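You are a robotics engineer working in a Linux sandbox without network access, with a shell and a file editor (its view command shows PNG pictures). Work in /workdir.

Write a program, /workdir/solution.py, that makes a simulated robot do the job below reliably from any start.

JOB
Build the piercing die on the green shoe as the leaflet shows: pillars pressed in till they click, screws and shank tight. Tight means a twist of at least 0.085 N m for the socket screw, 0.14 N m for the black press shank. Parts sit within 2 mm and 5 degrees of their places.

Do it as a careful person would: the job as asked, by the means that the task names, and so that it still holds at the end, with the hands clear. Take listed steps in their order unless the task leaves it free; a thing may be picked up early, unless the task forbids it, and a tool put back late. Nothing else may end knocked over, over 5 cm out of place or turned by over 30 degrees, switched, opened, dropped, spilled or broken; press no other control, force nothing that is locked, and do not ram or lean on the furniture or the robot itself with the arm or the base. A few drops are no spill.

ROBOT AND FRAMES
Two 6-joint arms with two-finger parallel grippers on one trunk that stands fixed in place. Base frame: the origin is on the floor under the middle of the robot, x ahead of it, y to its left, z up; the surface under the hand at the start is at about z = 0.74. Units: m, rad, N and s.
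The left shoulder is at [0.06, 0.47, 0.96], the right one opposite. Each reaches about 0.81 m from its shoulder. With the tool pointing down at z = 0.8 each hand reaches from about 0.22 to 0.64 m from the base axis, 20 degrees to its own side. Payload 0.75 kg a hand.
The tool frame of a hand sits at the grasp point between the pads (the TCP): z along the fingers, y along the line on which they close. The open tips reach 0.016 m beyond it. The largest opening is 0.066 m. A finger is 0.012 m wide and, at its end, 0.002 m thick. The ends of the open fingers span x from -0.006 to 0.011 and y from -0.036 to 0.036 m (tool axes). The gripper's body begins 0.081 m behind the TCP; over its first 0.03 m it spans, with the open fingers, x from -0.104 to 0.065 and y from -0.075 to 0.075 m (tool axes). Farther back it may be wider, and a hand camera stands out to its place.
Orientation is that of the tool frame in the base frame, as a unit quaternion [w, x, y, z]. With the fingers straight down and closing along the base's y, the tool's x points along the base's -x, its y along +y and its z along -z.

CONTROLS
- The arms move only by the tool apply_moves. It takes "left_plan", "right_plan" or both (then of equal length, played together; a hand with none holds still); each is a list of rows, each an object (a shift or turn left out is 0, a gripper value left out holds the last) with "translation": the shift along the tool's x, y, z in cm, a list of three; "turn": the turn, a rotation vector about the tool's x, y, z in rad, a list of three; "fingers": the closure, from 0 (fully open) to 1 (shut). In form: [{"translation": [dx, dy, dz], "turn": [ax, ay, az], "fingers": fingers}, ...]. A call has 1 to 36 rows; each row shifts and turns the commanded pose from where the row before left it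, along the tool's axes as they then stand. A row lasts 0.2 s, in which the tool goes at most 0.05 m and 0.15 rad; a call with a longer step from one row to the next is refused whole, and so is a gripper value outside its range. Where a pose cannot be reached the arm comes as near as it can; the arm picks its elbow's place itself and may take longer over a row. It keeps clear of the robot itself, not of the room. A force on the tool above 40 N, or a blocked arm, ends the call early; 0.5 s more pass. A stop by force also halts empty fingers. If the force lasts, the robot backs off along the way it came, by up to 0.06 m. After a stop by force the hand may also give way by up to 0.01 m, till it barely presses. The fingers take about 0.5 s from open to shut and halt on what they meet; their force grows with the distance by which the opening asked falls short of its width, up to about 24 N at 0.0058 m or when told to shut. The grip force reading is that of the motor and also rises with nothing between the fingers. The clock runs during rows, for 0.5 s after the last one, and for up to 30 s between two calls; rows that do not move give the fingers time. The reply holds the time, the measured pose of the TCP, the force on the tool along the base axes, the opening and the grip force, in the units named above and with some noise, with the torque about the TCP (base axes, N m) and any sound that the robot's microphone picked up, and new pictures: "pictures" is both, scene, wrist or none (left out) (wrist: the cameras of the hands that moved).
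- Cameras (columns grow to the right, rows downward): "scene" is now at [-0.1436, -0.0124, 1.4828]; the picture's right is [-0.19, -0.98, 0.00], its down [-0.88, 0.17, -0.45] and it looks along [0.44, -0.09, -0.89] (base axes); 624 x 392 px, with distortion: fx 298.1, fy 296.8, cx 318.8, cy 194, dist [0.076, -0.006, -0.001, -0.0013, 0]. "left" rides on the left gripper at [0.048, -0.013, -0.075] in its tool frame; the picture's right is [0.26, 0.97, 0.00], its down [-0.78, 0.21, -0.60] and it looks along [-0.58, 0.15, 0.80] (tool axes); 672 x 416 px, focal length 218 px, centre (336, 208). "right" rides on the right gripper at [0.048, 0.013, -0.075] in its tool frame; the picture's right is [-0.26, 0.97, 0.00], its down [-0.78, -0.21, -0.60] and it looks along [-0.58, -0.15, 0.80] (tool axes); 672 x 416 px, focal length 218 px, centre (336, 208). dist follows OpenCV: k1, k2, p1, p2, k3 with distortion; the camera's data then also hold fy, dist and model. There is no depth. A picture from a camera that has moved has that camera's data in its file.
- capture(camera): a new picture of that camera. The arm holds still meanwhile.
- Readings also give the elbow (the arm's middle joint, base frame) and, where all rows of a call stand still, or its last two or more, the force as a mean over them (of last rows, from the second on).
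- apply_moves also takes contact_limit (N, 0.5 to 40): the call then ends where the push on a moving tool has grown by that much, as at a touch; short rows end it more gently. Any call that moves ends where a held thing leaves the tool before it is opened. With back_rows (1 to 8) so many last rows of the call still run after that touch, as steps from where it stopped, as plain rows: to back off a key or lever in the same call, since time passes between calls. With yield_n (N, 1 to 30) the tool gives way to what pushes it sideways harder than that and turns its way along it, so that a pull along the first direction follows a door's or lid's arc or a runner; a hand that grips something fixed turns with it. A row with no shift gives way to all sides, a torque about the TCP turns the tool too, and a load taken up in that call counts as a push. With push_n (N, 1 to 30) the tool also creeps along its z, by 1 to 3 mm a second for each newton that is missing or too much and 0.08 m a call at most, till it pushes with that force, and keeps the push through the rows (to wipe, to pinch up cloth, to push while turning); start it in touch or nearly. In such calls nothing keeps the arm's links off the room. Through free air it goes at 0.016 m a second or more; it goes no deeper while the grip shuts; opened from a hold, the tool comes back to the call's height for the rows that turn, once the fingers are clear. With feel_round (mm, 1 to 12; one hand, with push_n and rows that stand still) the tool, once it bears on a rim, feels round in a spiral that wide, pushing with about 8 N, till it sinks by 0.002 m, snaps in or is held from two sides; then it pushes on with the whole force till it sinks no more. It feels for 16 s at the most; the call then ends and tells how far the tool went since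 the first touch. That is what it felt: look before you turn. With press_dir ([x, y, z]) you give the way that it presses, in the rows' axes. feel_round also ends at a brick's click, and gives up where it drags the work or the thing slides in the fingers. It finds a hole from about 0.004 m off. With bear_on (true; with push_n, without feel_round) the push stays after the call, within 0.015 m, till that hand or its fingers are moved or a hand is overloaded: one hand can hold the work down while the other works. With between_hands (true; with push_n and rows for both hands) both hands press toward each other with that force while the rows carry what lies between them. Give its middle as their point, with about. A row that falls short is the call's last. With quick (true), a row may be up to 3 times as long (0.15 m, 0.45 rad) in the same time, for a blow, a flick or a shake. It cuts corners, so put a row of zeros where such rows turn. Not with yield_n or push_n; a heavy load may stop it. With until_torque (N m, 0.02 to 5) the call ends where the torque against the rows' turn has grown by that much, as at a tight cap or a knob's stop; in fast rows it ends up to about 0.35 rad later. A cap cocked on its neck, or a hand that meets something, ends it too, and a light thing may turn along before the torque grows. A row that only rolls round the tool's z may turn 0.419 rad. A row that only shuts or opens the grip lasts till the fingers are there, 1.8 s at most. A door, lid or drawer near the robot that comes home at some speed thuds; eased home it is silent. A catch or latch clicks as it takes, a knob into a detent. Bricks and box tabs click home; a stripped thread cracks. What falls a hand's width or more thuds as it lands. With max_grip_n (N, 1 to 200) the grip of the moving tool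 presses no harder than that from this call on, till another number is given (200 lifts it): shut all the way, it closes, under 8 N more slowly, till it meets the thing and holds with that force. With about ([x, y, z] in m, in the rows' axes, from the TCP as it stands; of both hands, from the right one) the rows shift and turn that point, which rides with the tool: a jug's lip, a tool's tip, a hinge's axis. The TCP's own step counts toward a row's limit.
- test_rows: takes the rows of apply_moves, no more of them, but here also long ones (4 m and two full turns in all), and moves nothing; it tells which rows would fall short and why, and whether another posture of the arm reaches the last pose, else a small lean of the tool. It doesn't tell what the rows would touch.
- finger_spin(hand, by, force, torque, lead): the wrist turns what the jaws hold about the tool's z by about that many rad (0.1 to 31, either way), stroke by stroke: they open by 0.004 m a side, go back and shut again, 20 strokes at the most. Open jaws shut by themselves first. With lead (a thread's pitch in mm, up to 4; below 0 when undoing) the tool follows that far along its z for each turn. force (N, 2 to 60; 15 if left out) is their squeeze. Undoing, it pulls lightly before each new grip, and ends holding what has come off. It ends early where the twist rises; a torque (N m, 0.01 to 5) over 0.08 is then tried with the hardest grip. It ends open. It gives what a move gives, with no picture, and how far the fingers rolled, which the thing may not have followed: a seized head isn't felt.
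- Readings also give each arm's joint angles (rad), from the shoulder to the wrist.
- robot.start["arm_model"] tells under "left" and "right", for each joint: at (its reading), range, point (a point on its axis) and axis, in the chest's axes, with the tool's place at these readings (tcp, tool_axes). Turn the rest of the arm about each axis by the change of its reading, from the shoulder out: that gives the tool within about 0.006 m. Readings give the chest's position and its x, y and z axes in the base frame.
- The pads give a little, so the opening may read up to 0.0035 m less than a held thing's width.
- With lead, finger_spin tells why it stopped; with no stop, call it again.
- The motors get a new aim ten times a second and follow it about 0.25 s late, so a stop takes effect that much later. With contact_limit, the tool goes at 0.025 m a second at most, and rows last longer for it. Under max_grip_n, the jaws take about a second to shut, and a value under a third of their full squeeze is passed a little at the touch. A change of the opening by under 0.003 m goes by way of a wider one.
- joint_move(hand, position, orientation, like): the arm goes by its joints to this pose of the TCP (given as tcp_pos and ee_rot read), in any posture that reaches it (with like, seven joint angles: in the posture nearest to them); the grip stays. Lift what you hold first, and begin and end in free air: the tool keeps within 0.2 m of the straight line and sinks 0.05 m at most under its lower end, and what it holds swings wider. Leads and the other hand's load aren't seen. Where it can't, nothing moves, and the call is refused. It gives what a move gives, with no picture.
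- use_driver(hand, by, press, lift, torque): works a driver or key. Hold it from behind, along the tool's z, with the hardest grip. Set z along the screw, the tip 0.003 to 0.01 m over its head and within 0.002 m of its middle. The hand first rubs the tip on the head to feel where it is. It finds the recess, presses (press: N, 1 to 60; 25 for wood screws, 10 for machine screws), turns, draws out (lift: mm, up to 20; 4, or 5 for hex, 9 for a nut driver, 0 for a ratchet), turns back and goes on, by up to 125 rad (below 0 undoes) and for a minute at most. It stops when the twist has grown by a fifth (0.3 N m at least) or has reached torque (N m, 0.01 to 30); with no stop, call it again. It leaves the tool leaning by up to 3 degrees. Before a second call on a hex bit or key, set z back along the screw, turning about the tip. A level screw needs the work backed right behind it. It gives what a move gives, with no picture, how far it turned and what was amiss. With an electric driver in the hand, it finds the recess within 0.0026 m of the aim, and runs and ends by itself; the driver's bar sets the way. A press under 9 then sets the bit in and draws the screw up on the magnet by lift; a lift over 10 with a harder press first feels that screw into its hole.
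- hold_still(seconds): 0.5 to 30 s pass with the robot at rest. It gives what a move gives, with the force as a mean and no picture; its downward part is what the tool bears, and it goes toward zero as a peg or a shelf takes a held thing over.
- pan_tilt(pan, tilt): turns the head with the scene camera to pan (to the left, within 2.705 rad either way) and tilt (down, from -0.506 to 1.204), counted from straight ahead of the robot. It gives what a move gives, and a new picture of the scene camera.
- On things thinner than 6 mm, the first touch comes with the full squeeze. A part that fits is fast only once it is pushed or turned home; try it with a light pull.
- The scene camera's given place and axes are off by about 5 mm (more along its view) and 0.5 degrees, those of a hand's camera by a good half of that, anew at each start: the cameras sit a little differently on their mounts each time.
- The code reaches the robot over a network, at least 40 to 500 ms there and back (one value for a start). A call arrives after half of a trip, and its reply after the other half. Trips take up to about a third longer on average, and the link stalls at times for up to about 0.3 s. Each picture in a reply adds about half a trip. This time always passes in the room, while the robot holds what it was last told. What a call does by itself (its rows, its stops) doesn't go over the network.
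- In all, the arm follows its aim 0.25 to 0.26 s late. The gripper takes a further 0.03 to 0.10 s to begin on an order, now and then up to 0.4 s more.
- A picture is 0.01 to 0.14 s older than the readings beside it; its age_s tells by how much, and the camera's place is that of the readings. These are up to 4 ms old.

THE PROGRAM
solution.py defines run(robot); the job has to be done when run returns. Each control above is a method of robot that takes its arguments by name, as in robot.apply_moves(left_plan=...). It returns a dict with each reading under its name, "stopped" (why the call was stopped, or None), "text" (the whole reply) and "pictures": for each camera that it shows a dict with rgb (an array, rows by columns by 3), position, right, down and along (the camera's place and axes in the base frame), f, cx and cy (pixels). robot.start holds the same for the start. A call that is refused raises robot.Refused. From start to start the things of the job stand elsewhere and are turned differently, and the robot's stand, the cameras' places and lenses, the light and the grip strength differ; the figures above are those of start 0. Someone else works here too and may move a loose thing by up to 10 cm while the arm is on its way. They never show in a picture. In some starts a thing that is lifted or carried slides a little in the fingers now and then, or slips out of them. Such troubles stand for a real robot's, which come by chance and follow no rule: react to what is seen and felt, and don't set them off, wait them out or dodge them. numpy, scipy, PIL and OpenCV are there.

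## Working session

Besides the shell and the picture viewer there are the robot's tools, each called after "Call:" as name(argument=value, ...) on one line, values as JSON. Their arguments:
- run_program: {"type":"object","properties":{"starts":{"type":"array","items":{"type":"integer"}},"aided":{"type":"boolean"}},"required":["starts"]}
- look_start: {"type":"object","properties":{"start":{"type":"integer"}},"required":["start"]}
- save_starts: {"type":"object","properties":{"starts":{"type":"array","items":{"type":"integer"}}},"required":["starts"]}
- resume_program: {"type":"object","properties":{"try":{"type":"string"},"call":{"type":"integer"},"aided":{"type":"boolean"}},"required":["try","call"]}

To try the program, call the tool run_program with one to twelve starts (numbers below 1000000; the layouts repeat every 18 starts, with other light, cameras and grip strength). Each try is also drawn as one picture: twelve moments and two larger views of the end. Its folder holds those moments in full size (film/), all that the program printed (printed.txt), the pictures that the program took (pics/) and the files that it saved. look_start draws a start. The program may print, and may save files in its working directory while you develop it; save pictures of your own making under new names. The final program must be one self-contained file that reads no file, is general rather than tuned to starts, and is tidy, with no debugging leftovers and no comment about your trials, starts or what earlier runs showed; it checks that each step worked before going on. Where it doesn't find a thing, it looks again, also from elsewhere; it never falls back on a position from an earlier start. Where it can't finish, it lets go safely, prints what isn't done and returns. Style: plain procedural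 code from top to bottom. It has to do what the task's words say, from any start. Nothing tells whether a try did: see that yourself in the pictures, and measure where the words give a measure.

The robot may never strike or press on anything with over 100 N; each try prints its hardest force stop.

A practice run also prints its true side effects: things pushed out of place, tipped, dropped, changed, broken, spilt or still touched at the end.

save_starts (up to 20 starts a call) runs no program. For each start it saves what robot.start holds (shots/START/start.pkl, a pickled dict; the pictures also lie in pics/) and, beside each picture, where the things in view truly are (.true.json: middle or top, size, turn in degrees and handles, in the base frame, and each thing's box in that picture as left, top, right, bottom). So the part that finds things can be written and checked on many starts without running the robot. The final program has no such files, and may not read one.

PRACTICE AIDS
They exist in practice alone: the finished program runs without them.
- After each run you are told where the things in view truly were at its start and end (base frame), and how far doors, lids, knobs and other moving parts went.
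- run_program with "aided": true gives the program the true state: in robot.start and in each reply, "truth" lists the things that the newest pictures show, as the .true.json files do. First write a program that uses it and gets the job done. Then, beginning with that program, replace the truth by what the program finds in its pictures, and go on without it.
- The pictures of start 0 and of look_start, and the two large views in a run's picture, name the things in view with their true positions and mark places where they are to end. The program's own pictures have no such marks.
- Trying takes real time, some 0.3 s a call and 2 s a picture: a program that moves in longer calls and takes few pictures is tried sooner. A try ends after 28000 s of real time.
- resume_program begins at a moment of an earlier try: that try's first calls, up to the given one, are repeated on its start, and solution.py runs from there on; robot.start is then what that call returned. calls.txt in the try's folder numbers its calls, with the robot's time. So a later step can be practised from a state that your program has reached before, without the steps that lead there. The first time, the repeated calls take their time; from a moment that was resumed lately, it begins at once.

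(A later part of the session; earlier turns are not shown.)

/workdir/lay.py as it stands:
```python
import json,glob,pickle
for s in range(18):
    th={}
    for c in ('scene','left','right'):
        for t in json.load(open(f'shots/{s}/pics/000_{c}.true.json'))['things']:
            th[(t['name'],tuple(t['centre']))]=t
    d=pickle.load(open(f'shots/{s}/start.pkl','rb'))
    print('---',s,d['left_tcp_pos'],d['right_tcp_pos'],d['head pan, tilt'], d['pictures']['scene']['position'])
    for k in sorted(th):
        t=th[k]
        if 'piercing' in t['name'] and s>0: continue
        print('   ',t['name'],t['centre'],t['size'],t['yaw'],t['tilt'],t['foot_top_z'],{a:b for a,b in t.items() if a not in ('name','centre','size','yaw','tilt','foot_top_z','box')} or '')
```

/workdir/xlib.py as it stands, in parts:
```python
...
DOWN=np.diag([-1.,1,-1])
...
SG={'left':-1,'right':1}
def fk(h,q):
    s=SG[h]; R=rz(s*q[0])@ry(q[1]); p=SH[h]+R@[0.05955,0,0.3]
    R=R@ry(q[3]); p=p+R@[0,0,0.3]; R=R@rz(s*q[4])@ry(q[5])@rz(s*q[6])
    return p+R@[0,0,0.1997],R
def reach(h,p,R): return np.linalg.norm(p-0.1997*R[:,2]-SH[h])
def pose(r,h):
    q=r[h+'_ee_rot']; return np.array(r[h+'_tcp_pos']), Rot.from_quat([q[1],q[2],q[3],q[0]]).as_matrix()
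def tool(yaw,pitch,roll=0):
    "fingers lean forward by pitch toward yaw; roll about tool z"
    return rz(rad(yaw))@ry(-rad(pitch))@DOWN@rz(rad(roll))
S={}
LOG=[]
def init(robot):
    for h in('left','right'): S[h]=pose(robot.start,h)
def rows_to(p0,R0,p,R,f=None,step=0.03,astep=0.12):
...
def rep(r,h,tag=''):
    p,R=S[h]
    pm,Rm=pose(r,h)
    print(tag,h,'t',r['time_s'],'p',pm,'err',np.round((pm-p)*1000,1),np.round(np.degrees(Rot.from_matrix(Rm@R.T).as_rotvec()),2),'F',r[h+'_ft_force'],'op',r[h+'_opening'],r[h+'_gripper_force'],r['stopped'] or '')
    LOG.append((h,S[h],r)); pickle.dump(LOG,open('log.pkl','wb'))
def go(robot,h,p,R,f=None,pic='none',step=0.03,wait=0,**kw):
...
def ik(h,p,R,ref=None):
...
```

```bash
cd /workdir; cat >> xlib.py <<'E'
EP=np.array([3,15,0,9,4,4,4])*1e-3      # command minus reading while a joint moves up
EM=np.array([-3,-30,0,-9,-4,-4,-4])*1e-3
def unwrap(q,ref): return ref+(q-ref+np.pi)%(2*np.pi)-np.pi
def settle(robot,h,p,R,r,tol=0.0006,n=6,pic='none',f=None):
    p=np.array(p,float); qd=ik(h,p,R)
    for it in range(n):
        pm,Rm=pose(r,h); qm=unwrap(ik(h,pm,Rm),qd); qc=unwrap(ik(h,*S[h]),qd)
        if np.linalg.norm(pm-p)<tol and np.linalg.norm(Rot.from_matrix(Rm@R.T).as_rotvec())<0.01: break
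        d=qd-qm; e=qc-qm
        new=np.where(d>0,qd+np.maximum(EP*0.8,np.minimum(e,EP*2)),qd+np.minimum(EM*0.8,np.maximum(e,EM*2)))
        new=np.where(abs(d)<0.001,qd+(EP+EM)/2,new)
        pc,Rc=fk(h,new)
        r=robot.apply_moves(**{h+'_plan':rows_to(*S[h],pc,Rc,f,0.015)}); S[h]=(pc,Rc)
        pm,Rm=pose(r,h)
    print('settled',it,np.round((pm-p)*1000,1),np.round(deg(Rot.from_matrix(Rm@R.T).as_rotvec()),2))
    return r
def put(robot,h,p,R,f=None,pic=True,**kw):
    r=go(robot,h,p,R,f)
    if r is None: return
    r=settle(robot,h,p,R,r,**kw)
    if pic:
        r=robot.capture(camera=h); rep(r,h,'pic') if h+'_tcp_pos' in r else print(r.keys())
    return r
E
cat > solution.py <<'E'
import sys; sys.path.insert(0,'/workdir')
from xlib import *
def run(robot):
    init(robot)
    h='left'
    put(robot,h,[0.36,0.216,0.86],tool(12,0))
    put(robot,h,[0.408,0.226,0.81],tool(-78,0))
    put(robot,h,[0.31,0.206,0.81],tool(-78,0))
    go(robot,h,[0.40,0.26,0.93],tool(-18,0))
    put(robot,h,[0.51,0.245,0.85],tool(-18,15))
    go(robot,h,[0.45,0.33,0.95],tool(-18,0))
    put(robot,h,[0.5,0.38,0.89],tool(-18,20))
    go(robot,h,[0.3,0.4,1.0],DOWN)
    h='right'
    put(robot,h,[0.40,-0.03,0.88],tool(30,0))
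    put(robot,h,[0.45,0.0,0.83],tool(90,20))
    put(robot,h,[0.47,-0.02,0.83],tool(10,10))
    put(robot,h,[0.553,-0.076,0.83],tool(35,25))
    put(robot,h,[0.489,-0.151,0.80],tool(35,10))
    put(robot,h,[0.317,-0.069,0.82],tool(35,10))
    put(robot,h,[0.261,-0.299,0.82],tool(101,0))
    put(robot,h,[0.349,-0.282,0.82],tool(101,0))
    put(robot,h,[0.36,-0.28,0.86],tool(11,0))
    put(robot,h,[0.42,-0.125,0.85],tool(0,0),f=1)
    r=put(robot,h,[0.42,-0.125,0.768],tool(0,0),f=1)
    for i in range(6):
        p,R=S[h]; r=go(robot,h,p+[0,0.008,0],R,step=0.004)
        if r['stopped']: break
    r=robot.capture(camera=h); print([t for t in r['truth'] if 'shoe' in t['name']])
    p,R=S[h]; go(robot,h,p+[0,-0.03,0.1],R,pic='both')
E
```

```text
(no output)
```

Call:
run_program(starts=[0], aided=true)

```text
start 0: the program ran to its end; ended at 155 s after 134 calls; force stops 0; side effects: none; picture: runs/006_start0/film.png
truly, at the start (base frame, m): bright die plate middle [0.31, 0.206, 0.765], turned -78.0 degrees; black stripper plate middle [0.408, 0.226, 0.765], turned -78.0 degrees; red die spring middle [0.262, 0.067, 0.763], turned 1.0 degrees; red die spring middle [0.317, -0.069, 0.763], turned 70.0 degrees; piercing punch middle [0.526, 0.295, 0.777], turned -108.0 degrees; piercing punch middle [0.515, 0.26, 0.777], turned -108.0 degrees; piercing punch middle [0.504, 0.226, 0.777], turned -108.0 degrees; piercing punch middle [0.493, 0.192, 0.777], turned -108.0 degrees; grey punch plate middle [0.261, -0.299, 0.765], turned -79.0 degrees; blue pressure plate middle [0.349, -0.282, 0.765], turned -79.0 degrees; guide pillar middle [0.557, 0.39, 0.819], turned -108.0 degrees; socket screw middle [0.489, -0.151, 0.757], turned 145.0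 degrees; guide pillar middle [0.54, 0.337, 0.819], turned -108.0 degrees; socket screw middle [0.517, 0.127, 0.757], turned 128.0 degrees; black press shank middle [0.553, -0.076, 0.765], turned 129.0 degrees; green die shoe middle [0.449, 0.0, 0.762], turned -90.0 degrees
truly, at the end (base frame, m): bright die plate middle [0.31, 0.206, 0.765], turned -78.0 degrees; black stripper plate middle [0.408, 0.226, 0.765], turned -78.0 degrees; red die spring middle [0.262, 0.067, 0.763], turned 1.0 degrees; red die spring middle [0.321, -0.159, 0.763], turned 49.0 degrees; piercing punch middle [0.526, 0.295, 0.777], turned -108.0 degrees; piercing punch middle [0.515, 0.26, 0.777], turned -108.0 degrees; piercing punch middle [0.504, 0.226, 0.777], turned -108.0 degrees; piercing punch middle [0.493, 0.192, 0.777], turned -108.0 degrees; grey punch plate middle [0.261, -0.299, 0.765], turned -79.0 degrees; blue pressure plate middle [0.349, -0.282, 0.765], turned -79.0 degrees; guide pillar middle [0.557, 0.39, 0.819], turned -108.0 degrees; socket screw middle [0.489, -0.151, 0.757], turned 145.0 degrees; guide pillar middle [0.54, 0.337, 0.819], turned -108.0 degrees; socket screw middle [0.517, 0.127, 0.757], turned 128.0 degrees; black press shank middle [0.553, -0.076, 0.765], turned 129.0 degrees; green die shoe middle [0.449, 0.0, 0.762], turned -90.0 degrees
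0.18  1.29 -0.19] F [14.9, 10.7, -7.1] op 0.066 0.0 
settled 5 [-0.2  0.7 -0.5] [ 0.21 -0.05  0.21]
dict_keys(['stopped', 'text', 'taken', 'truth', 'pictures'])
 right t 93.6 p [ 0.3172 -0.0713  0.8085] err [  0.2  -2.3 -11.5] [-1.03  0.54 -0.14] F [8.0, 14.0, -5.5] op 0.066 0.1 
settled 5 [-0.2 -0.7 -0.2] [-0.25 -0.06  0.03]
dict_keys(['stopped', 'text', 'taken', 'truth', 'pictures'])
 right t 102.8 p [ 0.2598 -0.2955  0.8166] err [-1.2  3.5 -3.4] [ 0.19  0.59 -0.45] F [8.3, 8.5, -5.8] op 0.066 0.1 
settled 5 [-0.4 -0.5 -0.4] [0.16 0.02 0.2 ]
dict_keys(['stopped', 'text', 'taken', 'truth', 'pictures'])
 right t 110.7 p [ 0.3445 -0.2788  0.8229] err [-4.5  3.2  2.9] [ 0.94 -0.48  0.12] F [-10.0, -6.2, 0.8] op 0.066 0.1 
settled 5 [0.2 1.8 0.4] [ 0.5  -0.11 -0.13]
dict_keys(['stopped', 'text', 'taken', 'truth', 'pictures'])
 right t 120.7 p [ 0.354  -0.2802  0.851 ] err [-6.  -0.2 -9. ] [-0.15  1.6   0.48] F [-0.8, 0.1, -8.1] op 0.066 0.0 
settled 5 [0.  0.6 0.2] [ 0.34  0.03 -0.09]
dict_keys(['stopped', 'text', 'taken', 'truth', 'pictures'])
 right t 129.9 p [ 0.4183 -0.1263  0.8554] err [-1.7 -1.3  5.4] [0.46 0.   0.11] F [-12.2, -11.7, 0.3] op 0.0003 17.8 
settled 5 [-1.  -0.4 -1.6] [0.   0.11 0.  ]
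dict_keys(['stopped', 'text', 'taken', 'truth', 'pictures'])
 right t 137.7 p [ 0.4234 -0.1213  0.7769] err [3.4 3.7 8.9] [ 0.92 -0.57 -0.23] F [2.8, 2.7, 4.8] op 0.0003 18.0 
settled 5 [0.8 2.5 1.9] [ 0.46 -0.11  0.11]
dict_keys(['stopped', 'text', 'taken', 'truth', 'pictures'])
 right t 145.9 p [ 0.4235 -0.1148  0.7774] err [-0.8 -0.3  2.9] [0.42 0.06 0.3 ] F [-11.5, -10.7, 2.5] op 0.0003 18.2 
 right t 147.3 p [ 0.4239 -0.1063  0.7787] err [-0.4  0.2  4.2] [ 0.54 -0.17  0.3 ] F [-13.3, -14.1, 2.9] op 0.0003 17.7 
 right t 148.7 p [ 0.4237 -0.0978  0.7788] err [-0.6  0.7  4.3] [ 0.54 -0.05  0.19] F [-12.9, -14.2, 4.0] op 0.0003 18.1 
 right t 150.1 p [ 0.4235 -0.0907  0.7796] err [-0.8 -0.2  5.1] [ 0.65 -0.05  0.19] F [-12.0, -14.3, 3.8] op 0.0003 18.4 
 right t 151.6 p [ 0.4242 -0.0815  0.7797] err [-0.1  1.   5.2] [ 0.65 -0.05  0.19] F [-13.0, -14.8, 3.1] op 0.0003 18.3 
 right t 153.0 p [ 0.4234 -0.0734  0.7788] err [-0.9  1.1  4.3] [ 0.65 -0.05  0.07] F [-13.4, -15.4, 3.0] op 0.0003 18.2 
[{'name': 'green die shoe', 'centre': [0.449, 0.0, 0.762], 'size': [0.208, 0.096, 0.044], 'yaw': -90.0, 'tilt': 0, 'foot_top_z': [0.74, 0.784]}]
 right t 155.0 p [ 0.422  -0.1023  0.8623] err [ -2.3   2.2 -12.2] [-0.38  0.98  0.07] F [13.9, 14.9, -2.6] op 0.0003 17.9
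```

```bash
cd /workdir; cat > mont.py <<'E'
import cv2,numpy as np,sys,glob
out=sys.argv[1]; cols=int(sys.argv[2]); sc=float(sys.argv[3]); fs=sys.argv[4:]
ims=[]
for f in fs:
    im=cv2.imread(f); im=cv2.resize(im,(int(672*sc),int(416*sc)),interpolation=cv2.INTER_AREA if sc<1 else cv2.INTER_CUBIC)
    cv2.putText(im,f.split('/')[-1][:-4],(4,im.shape[0]-6),0,0.5,(0,255,255),1); ims.append(im)
while len(ims)%cols: ims.append(ims[0]*0)
cv2.imwrite(out,np.vstack([np.hstack(ims[i:i+cols]) for i in range(0,len(ims),cols)]))
E
grep settled runs/006_start0/printed.txt; ls runs/006_start0/pics/*.png | tr '\n' ' '; python3 mont.py v/a.png 3 1 $(ls runs/006_start0/pics/*.png | sed -n 4,15p)
```

```text
settled 3 [ 0.3  0.2 -0.4] [ 0.01 -0.11  0.17]
settled 5 [ 0.5  1.  -0.7] [ 0.2  -0.31  0.02]
settled 5 [-0.1  0.7  0.5] [ 0.09 -0.07 -0.07]
settled 5 [-1.3  1.5 -1.8] [0.21 0.31 0.04]
settled 5 [0.  0.5 0.4] [-0.01  0.07  0.24]
settled 5 [0.5 0.  0.9] [-0.11 -0.03 -0.09]
settled 5 [ 0.1  0.3 -0.5] [-0.04  0.11 -0.15]
settled 5 [0.  2.  2.6] [ 0.4   0.01 -0.06]
settled 4 [-0.1  0.3 -0.5] [ 0.2  -0.03  0.23]
settled 5 [-0.2  0.7 -0.5] [ 0.21 -0.05  0.21]
settled 5 [-0.2 -0.7 -0.2] [-0.25 -0.06  0.03]
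settled 5 [-0.4 -0.5 -0.4] [0.16 0.02 0.2 ]
settled 5 [0.2 1.8 0.4] [ 0.5  -0.11 -0.13]
settled 5 [0.  0.6 0.2] [ 0.34  0.03 -0.09]
settled 5 [-1.  -0.4 -1.6] [0.   0.11 0.  ]
settled 5 [0.8 2.5 1.9] [ 0.46 -0.11  0.11]
runs/006_start0/pics/000_left.png runs/006_start0/pics/000_right.png runs/006_start0/pics/000_scene.png runs/006_start0/pics/006_left.png runs/006_start0/pics/015_left.png runs/006_start0/pics/025_left.png runs/006_start0/pics/036_left.png runs/006_start0/pics/046_left.png runs/006_start0/pics/058_right.png runs/006_start0/pics/067_right.png runs/006_start0/pics/077_right.png runs/006_start0/pics/084_right.png runs/006_start0/pics/093_right.png runs/006_start0/pics/103_right.png runs/006_start0/pics/112_right.png runs/006_start0/pics/121_right.png runs/006_start0/pics/131_right.png runs/006_start0/pics/140_right.png runs/006_start0/pics/149_right.png runs/006_start0/pics/157_right.png runs/006_start0/pics/158_right.png runs/006_start0/pics/158_scene.png 
```

View /workdir/v/a.png

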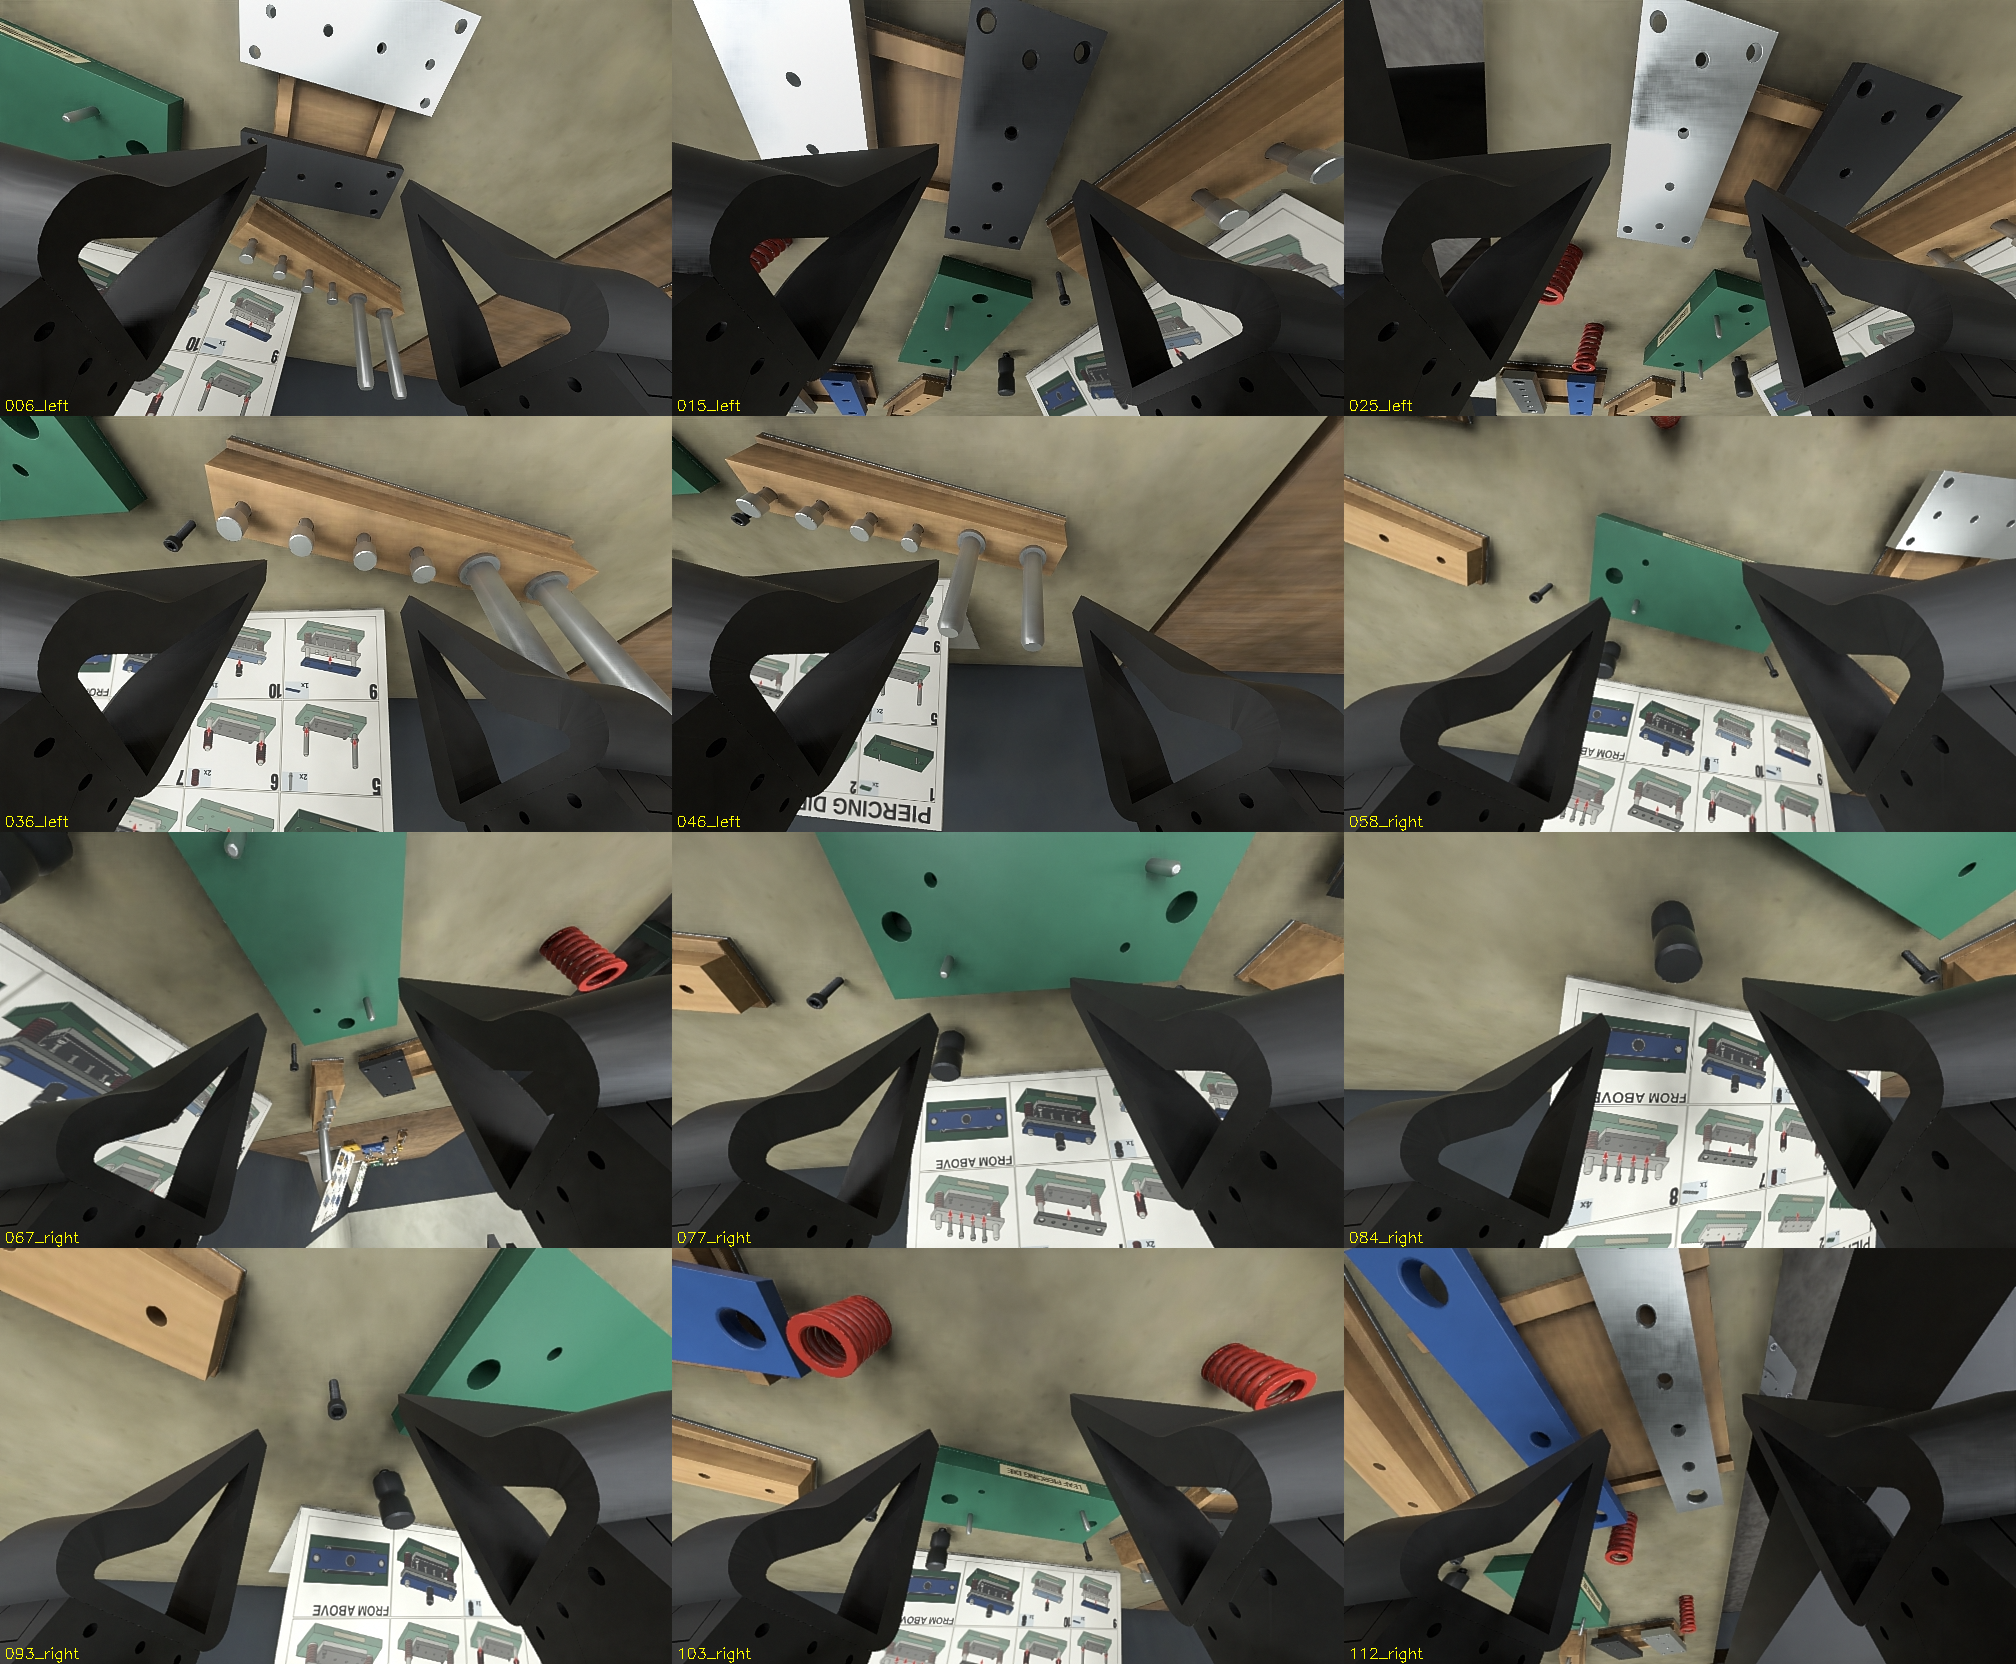

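```bash
cd /workdir; cat > solution.py <<'E'
import sys; sys.path.insert(0,'/workdir')
from xlib import *
def run(robot):
    init(robot)
    h='right'
    put(robot,h,[0.43,-0.125,0.85],tool(0,0),f=1,pic=False)
    r=put(robot,h,[0.43,-0.125,0.757],tool(0,0),f=1)
    for i in range(10):
        p,R=S[h]; r=go(robot,h,p+[0,0.005,0],R,step=0.005)
        if r['stopped']: break
    r=robot.capture(camera=h); print([t for t in r['truth'] if 'shoe' in t['name']])
    p,R=S[h]; go(robot,h,p+[0,-0.04,0],R)
    p,R=S[h]; go(robot,h,p+[0,0,0.1],R,pic='both')
E
```

```text
(no output)
```

Call:
run_program(starts=[0], aided=true)

```text
start 0: the program ran to its end; ended at 33 s after 28 calls; force stops 0; side effects: none; picture: runs/007_start0/film.png
truly, at the start (base frame, m): bright die plate middle [0.31, 0.206, 0.765], turned -78.0 degrees; black stripper plate middle [0.408, 0.226, 0.765], turned -78.0 degrees; red die spring middle [0.262, 0.067, 0.763], turned 1.0 degrees; red die spring middle [0.317, -0.069, 0.763], turned 70.0 degrees; piercing punch middle [0.526, 0.295, 0.777], turned -108.0 degrees; piercing punch middle [0.515, 0.26, 0.777], turned -108.0 degrees; piercing punch middle [0.504, 0.226, 0.777], turned -108.0 degrees; piercing punch middle [0.493, 0.192, 0.777], turned -108.0 degrees; grey punch plate middle [0.261, -0.299, 0.765], turned -79.0 degrees; blue pressure plate middle [0.349, -0.282, 0.765], turned -79.0 degrees; guide pillar middle [0.557, 0.39, 0.819], turned -108.0 degrees; socket screw middle [0.489, -0.151, 0.757], turned 145.0 degrees; guide pillar middle [0.54, 0.337, 0.819], turned -108.0 degrees; socket screw middle [0.517, 0.127, 0.757], turned 128.0 degrees; black press shank middle [0.553, -0.076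, 0.765], turned 129.0 degrees; green die shoe middle [0.449, 0.0, 0.762], turned -90.0 degrees
truly, at the end (base frame, m): bright die plate middle [0.31, 0.206, 0.765], turned -78.0 degrees; black stripper plate middle [0.408, 0.226, 0.765], turned -78.0 degrees; red die spring middle [0.262, 0.067, 0.763], turned 1.0 degrees; red die spring middle [0.317, -0.069, 0.763], turned 70.0 degrees; piercing punch middle [0.526, 0.295, 0.777], turned -108.0 degrees; piercing punch middle [0.515, 0.26, 0.777], turned -108.0 degrees; piercing punch middle [0.504, 0.226, 0.777], turned -108.0 degrees; piercing punch middle [0.493, 0.192, 0.777], turned -108.0 degrees; grey punch plate middle [0.261, -0.299, 0.765], turned -79.0 degrees; blue pressure plate middle [0.349, -0.282, 0.765], turned -79.0 degrees; guide pillar middle [0.557, 0.39, 0.819], turned -108.0 degrees; guide pillar middle [0.54, 0.337, 0.819], turned -108.0 degrees; socket screw middle [0.517, 0.127, 0.757], turned 128.0 degrees; black press shank middle [0.553, -0.076, 0.765], turned 129.0 degrees; green die shoe middle [0.454, 0.015, 0.762], turned -88.0 degrees; drilled block middle [0.46, -0.313, 0.771], turned -100.0 degrees
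 right t 1.9 p [ 0.4299 -0.1211  0.8596] err [-0.1  3.9  9.6] [ 0.69 -0.57 -0.34] F [2.8, 2.9, 5.3] op 0.0 18.3 
settled 5 [-0.3 -0.6  0.4] [-0.11  0.23  0.11]
 right t 9.8 p [ 0.4336 -0.12    0.7657] err [3.6 5.  8.7] [ 0.92 -0.8   0.11] F [3.4, 3.7, 4.5] op 0.0 18.2 
settled 5 [-1.8 -1.4 -0.7] [-0.34  0.23  0.23]
dict_keys(['stopped', 'text', 'taken', 'truth', 'pictures'])
 right t 18.3 p [ 0.4311 -0.1232  0.7576] err [-0.1  0.   4.9] [ 0.53 -0.03 -0.01] F [-12.7, -12.3, 3.1] op 0.0 18.3 
 right t 19.5 p [ 0.4312 -0.1186  0.7574] err [ 0.  -0.4  4.7] [ 0.53 -0.03 -0.01] F [-13.4, -13.6, 4.2] op 0.0 17.8 
 right t 20.7 p [ 0.431  -0.1127  0.7572] err [-0.2  0.5  4.5] [ 0.53 -0.03 -0.01] F [-13.3, -13.0, 3.1] op 0.0 18.0 
 right t 21.8 p [ 0.431  -0.1082  0.7574] err [-0.2  0.   4.7] [ 0.53 -0.03 -0.01] F [-14.0, -14.3, 2.9] op 0.0 18.3 
 right t 23.0 p [ 0.4317 -0.1073  0.7573] err [ 0.5 -4.1  4.6] [ 0.07  0.31 -0.35] F [-17.7, -20.0, 6.2] op 0.0 17.8 
 right t 24.2 p [ 0.4329 -0.1064  0.7577] err [ 1.7 -8.2  5. ] [-0.27  0.53 -0.58] F [-20.8, -24.8, 9.4] op 0.0 18.1 
 right t 25.4 p [ 0.4356 -0.1035  0.7584] err [  4.4 -10.3   5.7] [-0.39  0.3  -0.92] F [-19.1, -25.2, 8.5] op 0.0 17.8 
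 right t 26.6 p [ 0.4381 -0.0987  0.7589] err [  6.9 -10.5   6.2] [-0.39  0.19 -0.92] F [-17.4, -26.9, 12.2] op 0.0 17.9 
 right t 27.9 p [ 0.4394 -0.0956  0.7594] err [  8.2 -12.4   6.7] [-0.5   0.07 -0.69] F [-17.6, -28.8, 11.6] op 0.0 17.6 
 right t 29.1 p [ 0.4408 -0.0908  0.7599] err [  9.6 -12.6   7.2] [-0.38 -0.04 -0.58] F [-16.9, -27.5, 10.5] op 0.0 18.4 
[{'name': 'green die shoe', 'centre': [0.454, 0.015, 0.762], 'size': [0.208, 0.096, 0.044], 'yaw': -88.0, 'tilt': 0, 'foot_top_z': [0.74, 0.784]}]
 right t 30.7 p [ 0.4295 -0.107   0.7542] err [-1.7 11.2  1.5] [ 1.22 -0.15  0.11] F [15.1, 18.9, -0.1] op 0.0 18.1 
 right t 32.2 p [ 0.4252 -0.1196  0.8349] err [ -6.   -1.4 -17.8] [-0.96  1.79 -0.24] F [-2.0, -0.5, -7.2] op 0.0 17.7
```

```bash
cd /workdir; cat > crop.py <<'E'
import cv2,numpy as np,sys
# usage: out cols tile  file:cx:cy:half ...
out=sys.argv[1]; cols=int(sys.argv[2]); T=int(sys.argv[3]); ims=[]
for a in sys.argv[4:]:
    f,x,y,h=a.split(':'); x,y,h=int(x),int(y),int(h)
    im=cv2.imread(f); s=T/(2*h)
    M=np.array([[s,0,-(x-h)*s],[0,s,-(y-h)*s]]); im=cv2.warpAffine(im,M,(T,T),flags=cv2.INTER_CUBIC)
    st=10 if h<=60 else 20
    for v in range((x-h)//st*st+st,x+h,st): cv2.line(im,(int((v-x+h)*s),0),(int((v-x+h)*s),5),(0,255,255)); (v%(2*st)==0) and cv2.putText(im,str(v),(int((v-x+h)*s)-12,16),0,0.35,(0,255,255))
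    for v in range((y-h)//st*st+st,y+h,st): cv2.line(im,(0,int((v-y+h)*s)),(5,int((v-y+h)*s)),(0,255,255)); (v%(2*st)==0) and cv2.putText(im,str(v),(7,int((v-y+h)*s)+4),0,0.35,(0,255,255))
    ims.append(im)
while len(ims)%cols: ims.append(ims[0]*0)
cv2.imwrite(out,np.vstack([np.hstack(ims[i:i+cols]) for i in range(0,len(ims),cols)]))
E
P=runs/006_start0/pics; python3 crop.py v/a.png 4 400 $P/077_right.png:250:95:55 $P/077_right.png:495:55:45 $P/093_right.png:337:150:30 $P/093_right.png:392:250:40 $P/015_left.png:338:250:120 $P/036_left.png:265:110:55 $P/046_left.png:325:175:70 $P/103_right.png:168:88:60 $P/015_left.png:340:45:50 $P/025_left.png:340:45:50 $P/112_right.png:80:45:50 $P/112_right.png:340:220:50
```

```text
(no output)
```

View /workdir/v/a.png

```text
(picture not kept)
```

```bash
cd /workdir
ls; ls runs
```

```text
__pycache__
an1.py
crop.py
kin0.py
lay.py
mont.py
pics
runs
shots
solution.py
start0
v
xlib.py
002_start1
003_start0
004_start0
005_start0
006_start0
007_start0
```

```bash
cd /workdir; cat >> xlib.py <<'E'
def shot(robot,h,r=None):
    r=robot.apply_moves(**{h+'_plan':[{}]},pictures='wrist'); rep(r,h,'pic'); return r
E
cat > solution.py <<'E'
import sys; sys.path.insert(0,'/workdir')
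from xlib import *
def run(robot):
    init(robot)
    rng=np.random.default_rng(1)
    go(robot,'right',[0.25,-0.45,1.0],DOWN); go(robot,'left',[0.25,0.45,1.02],DOWN)
    r=robot.pan_tilt(pan=0,tilt=0.85)
    th=r['truth']; print(th)
    LOG.append(('scene',None,r))
    shoe=[t for t in th if 'shoe' in t['name']]
    c=np.array(shoe[0]['centre']) if shoe else np.array([0.449,0,0.762])
    for h in ('left','right'):
        s=-SG[h]; k=0
        while k<34:
            p=np.array([rng.uniform(0.27,0.52),s*rng.uniform(-0.02,0.36),rng.uniform(0.83,0.98)])
            if h=='left' and p[0]>0.40 and p[1]>0.15: p[2]=max(p[2],0.94)
            if h=='right' and p[0]>0.36 and p[1]<-0.25: p[2]=max(p[2],0.9)
            R=tool(rng.uniform(-90,20)*s,rng.choice([0,0,rng.uniform(0,35)]),rng.uniform(-70,70))
            if reach(h,p,R)>0.595: continue
            cam=p+R@[0.048,-0.013*s,-0.075]; al=R@[-0.58,0.15*s,0.8]; rt=R@[0.26*s,0.97,0]; dn=np.cross(al,rt)
            d=c-cam; u=d@rt/(d@al); v=d@dn/(d@al)
            if d@al<0 or abs(u)>1.0 or not -0.8<v<-0.1: continue
            q=ik(h,p,R)
            if abs(q[6])>2.6 or abs(q[4])>1.5: continue
            p0,R0=S[h]
            if np.linalg.norm(p-p0)>0.06:
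                m=(p+p0)/2; m[2]=max(m[2],0.95); go(robot,h,m,R0@Rot.from_rotvec(Rot.from_matrix(R0.T@R).as_rotvec()/2).as_matrix())
            go(robot,h,p,R,pic='wrist',wait=2); k+=1
        go(robot,h,[0.25,0.45*s,1.02],DOWN)
E
```

```text
(no output)
```

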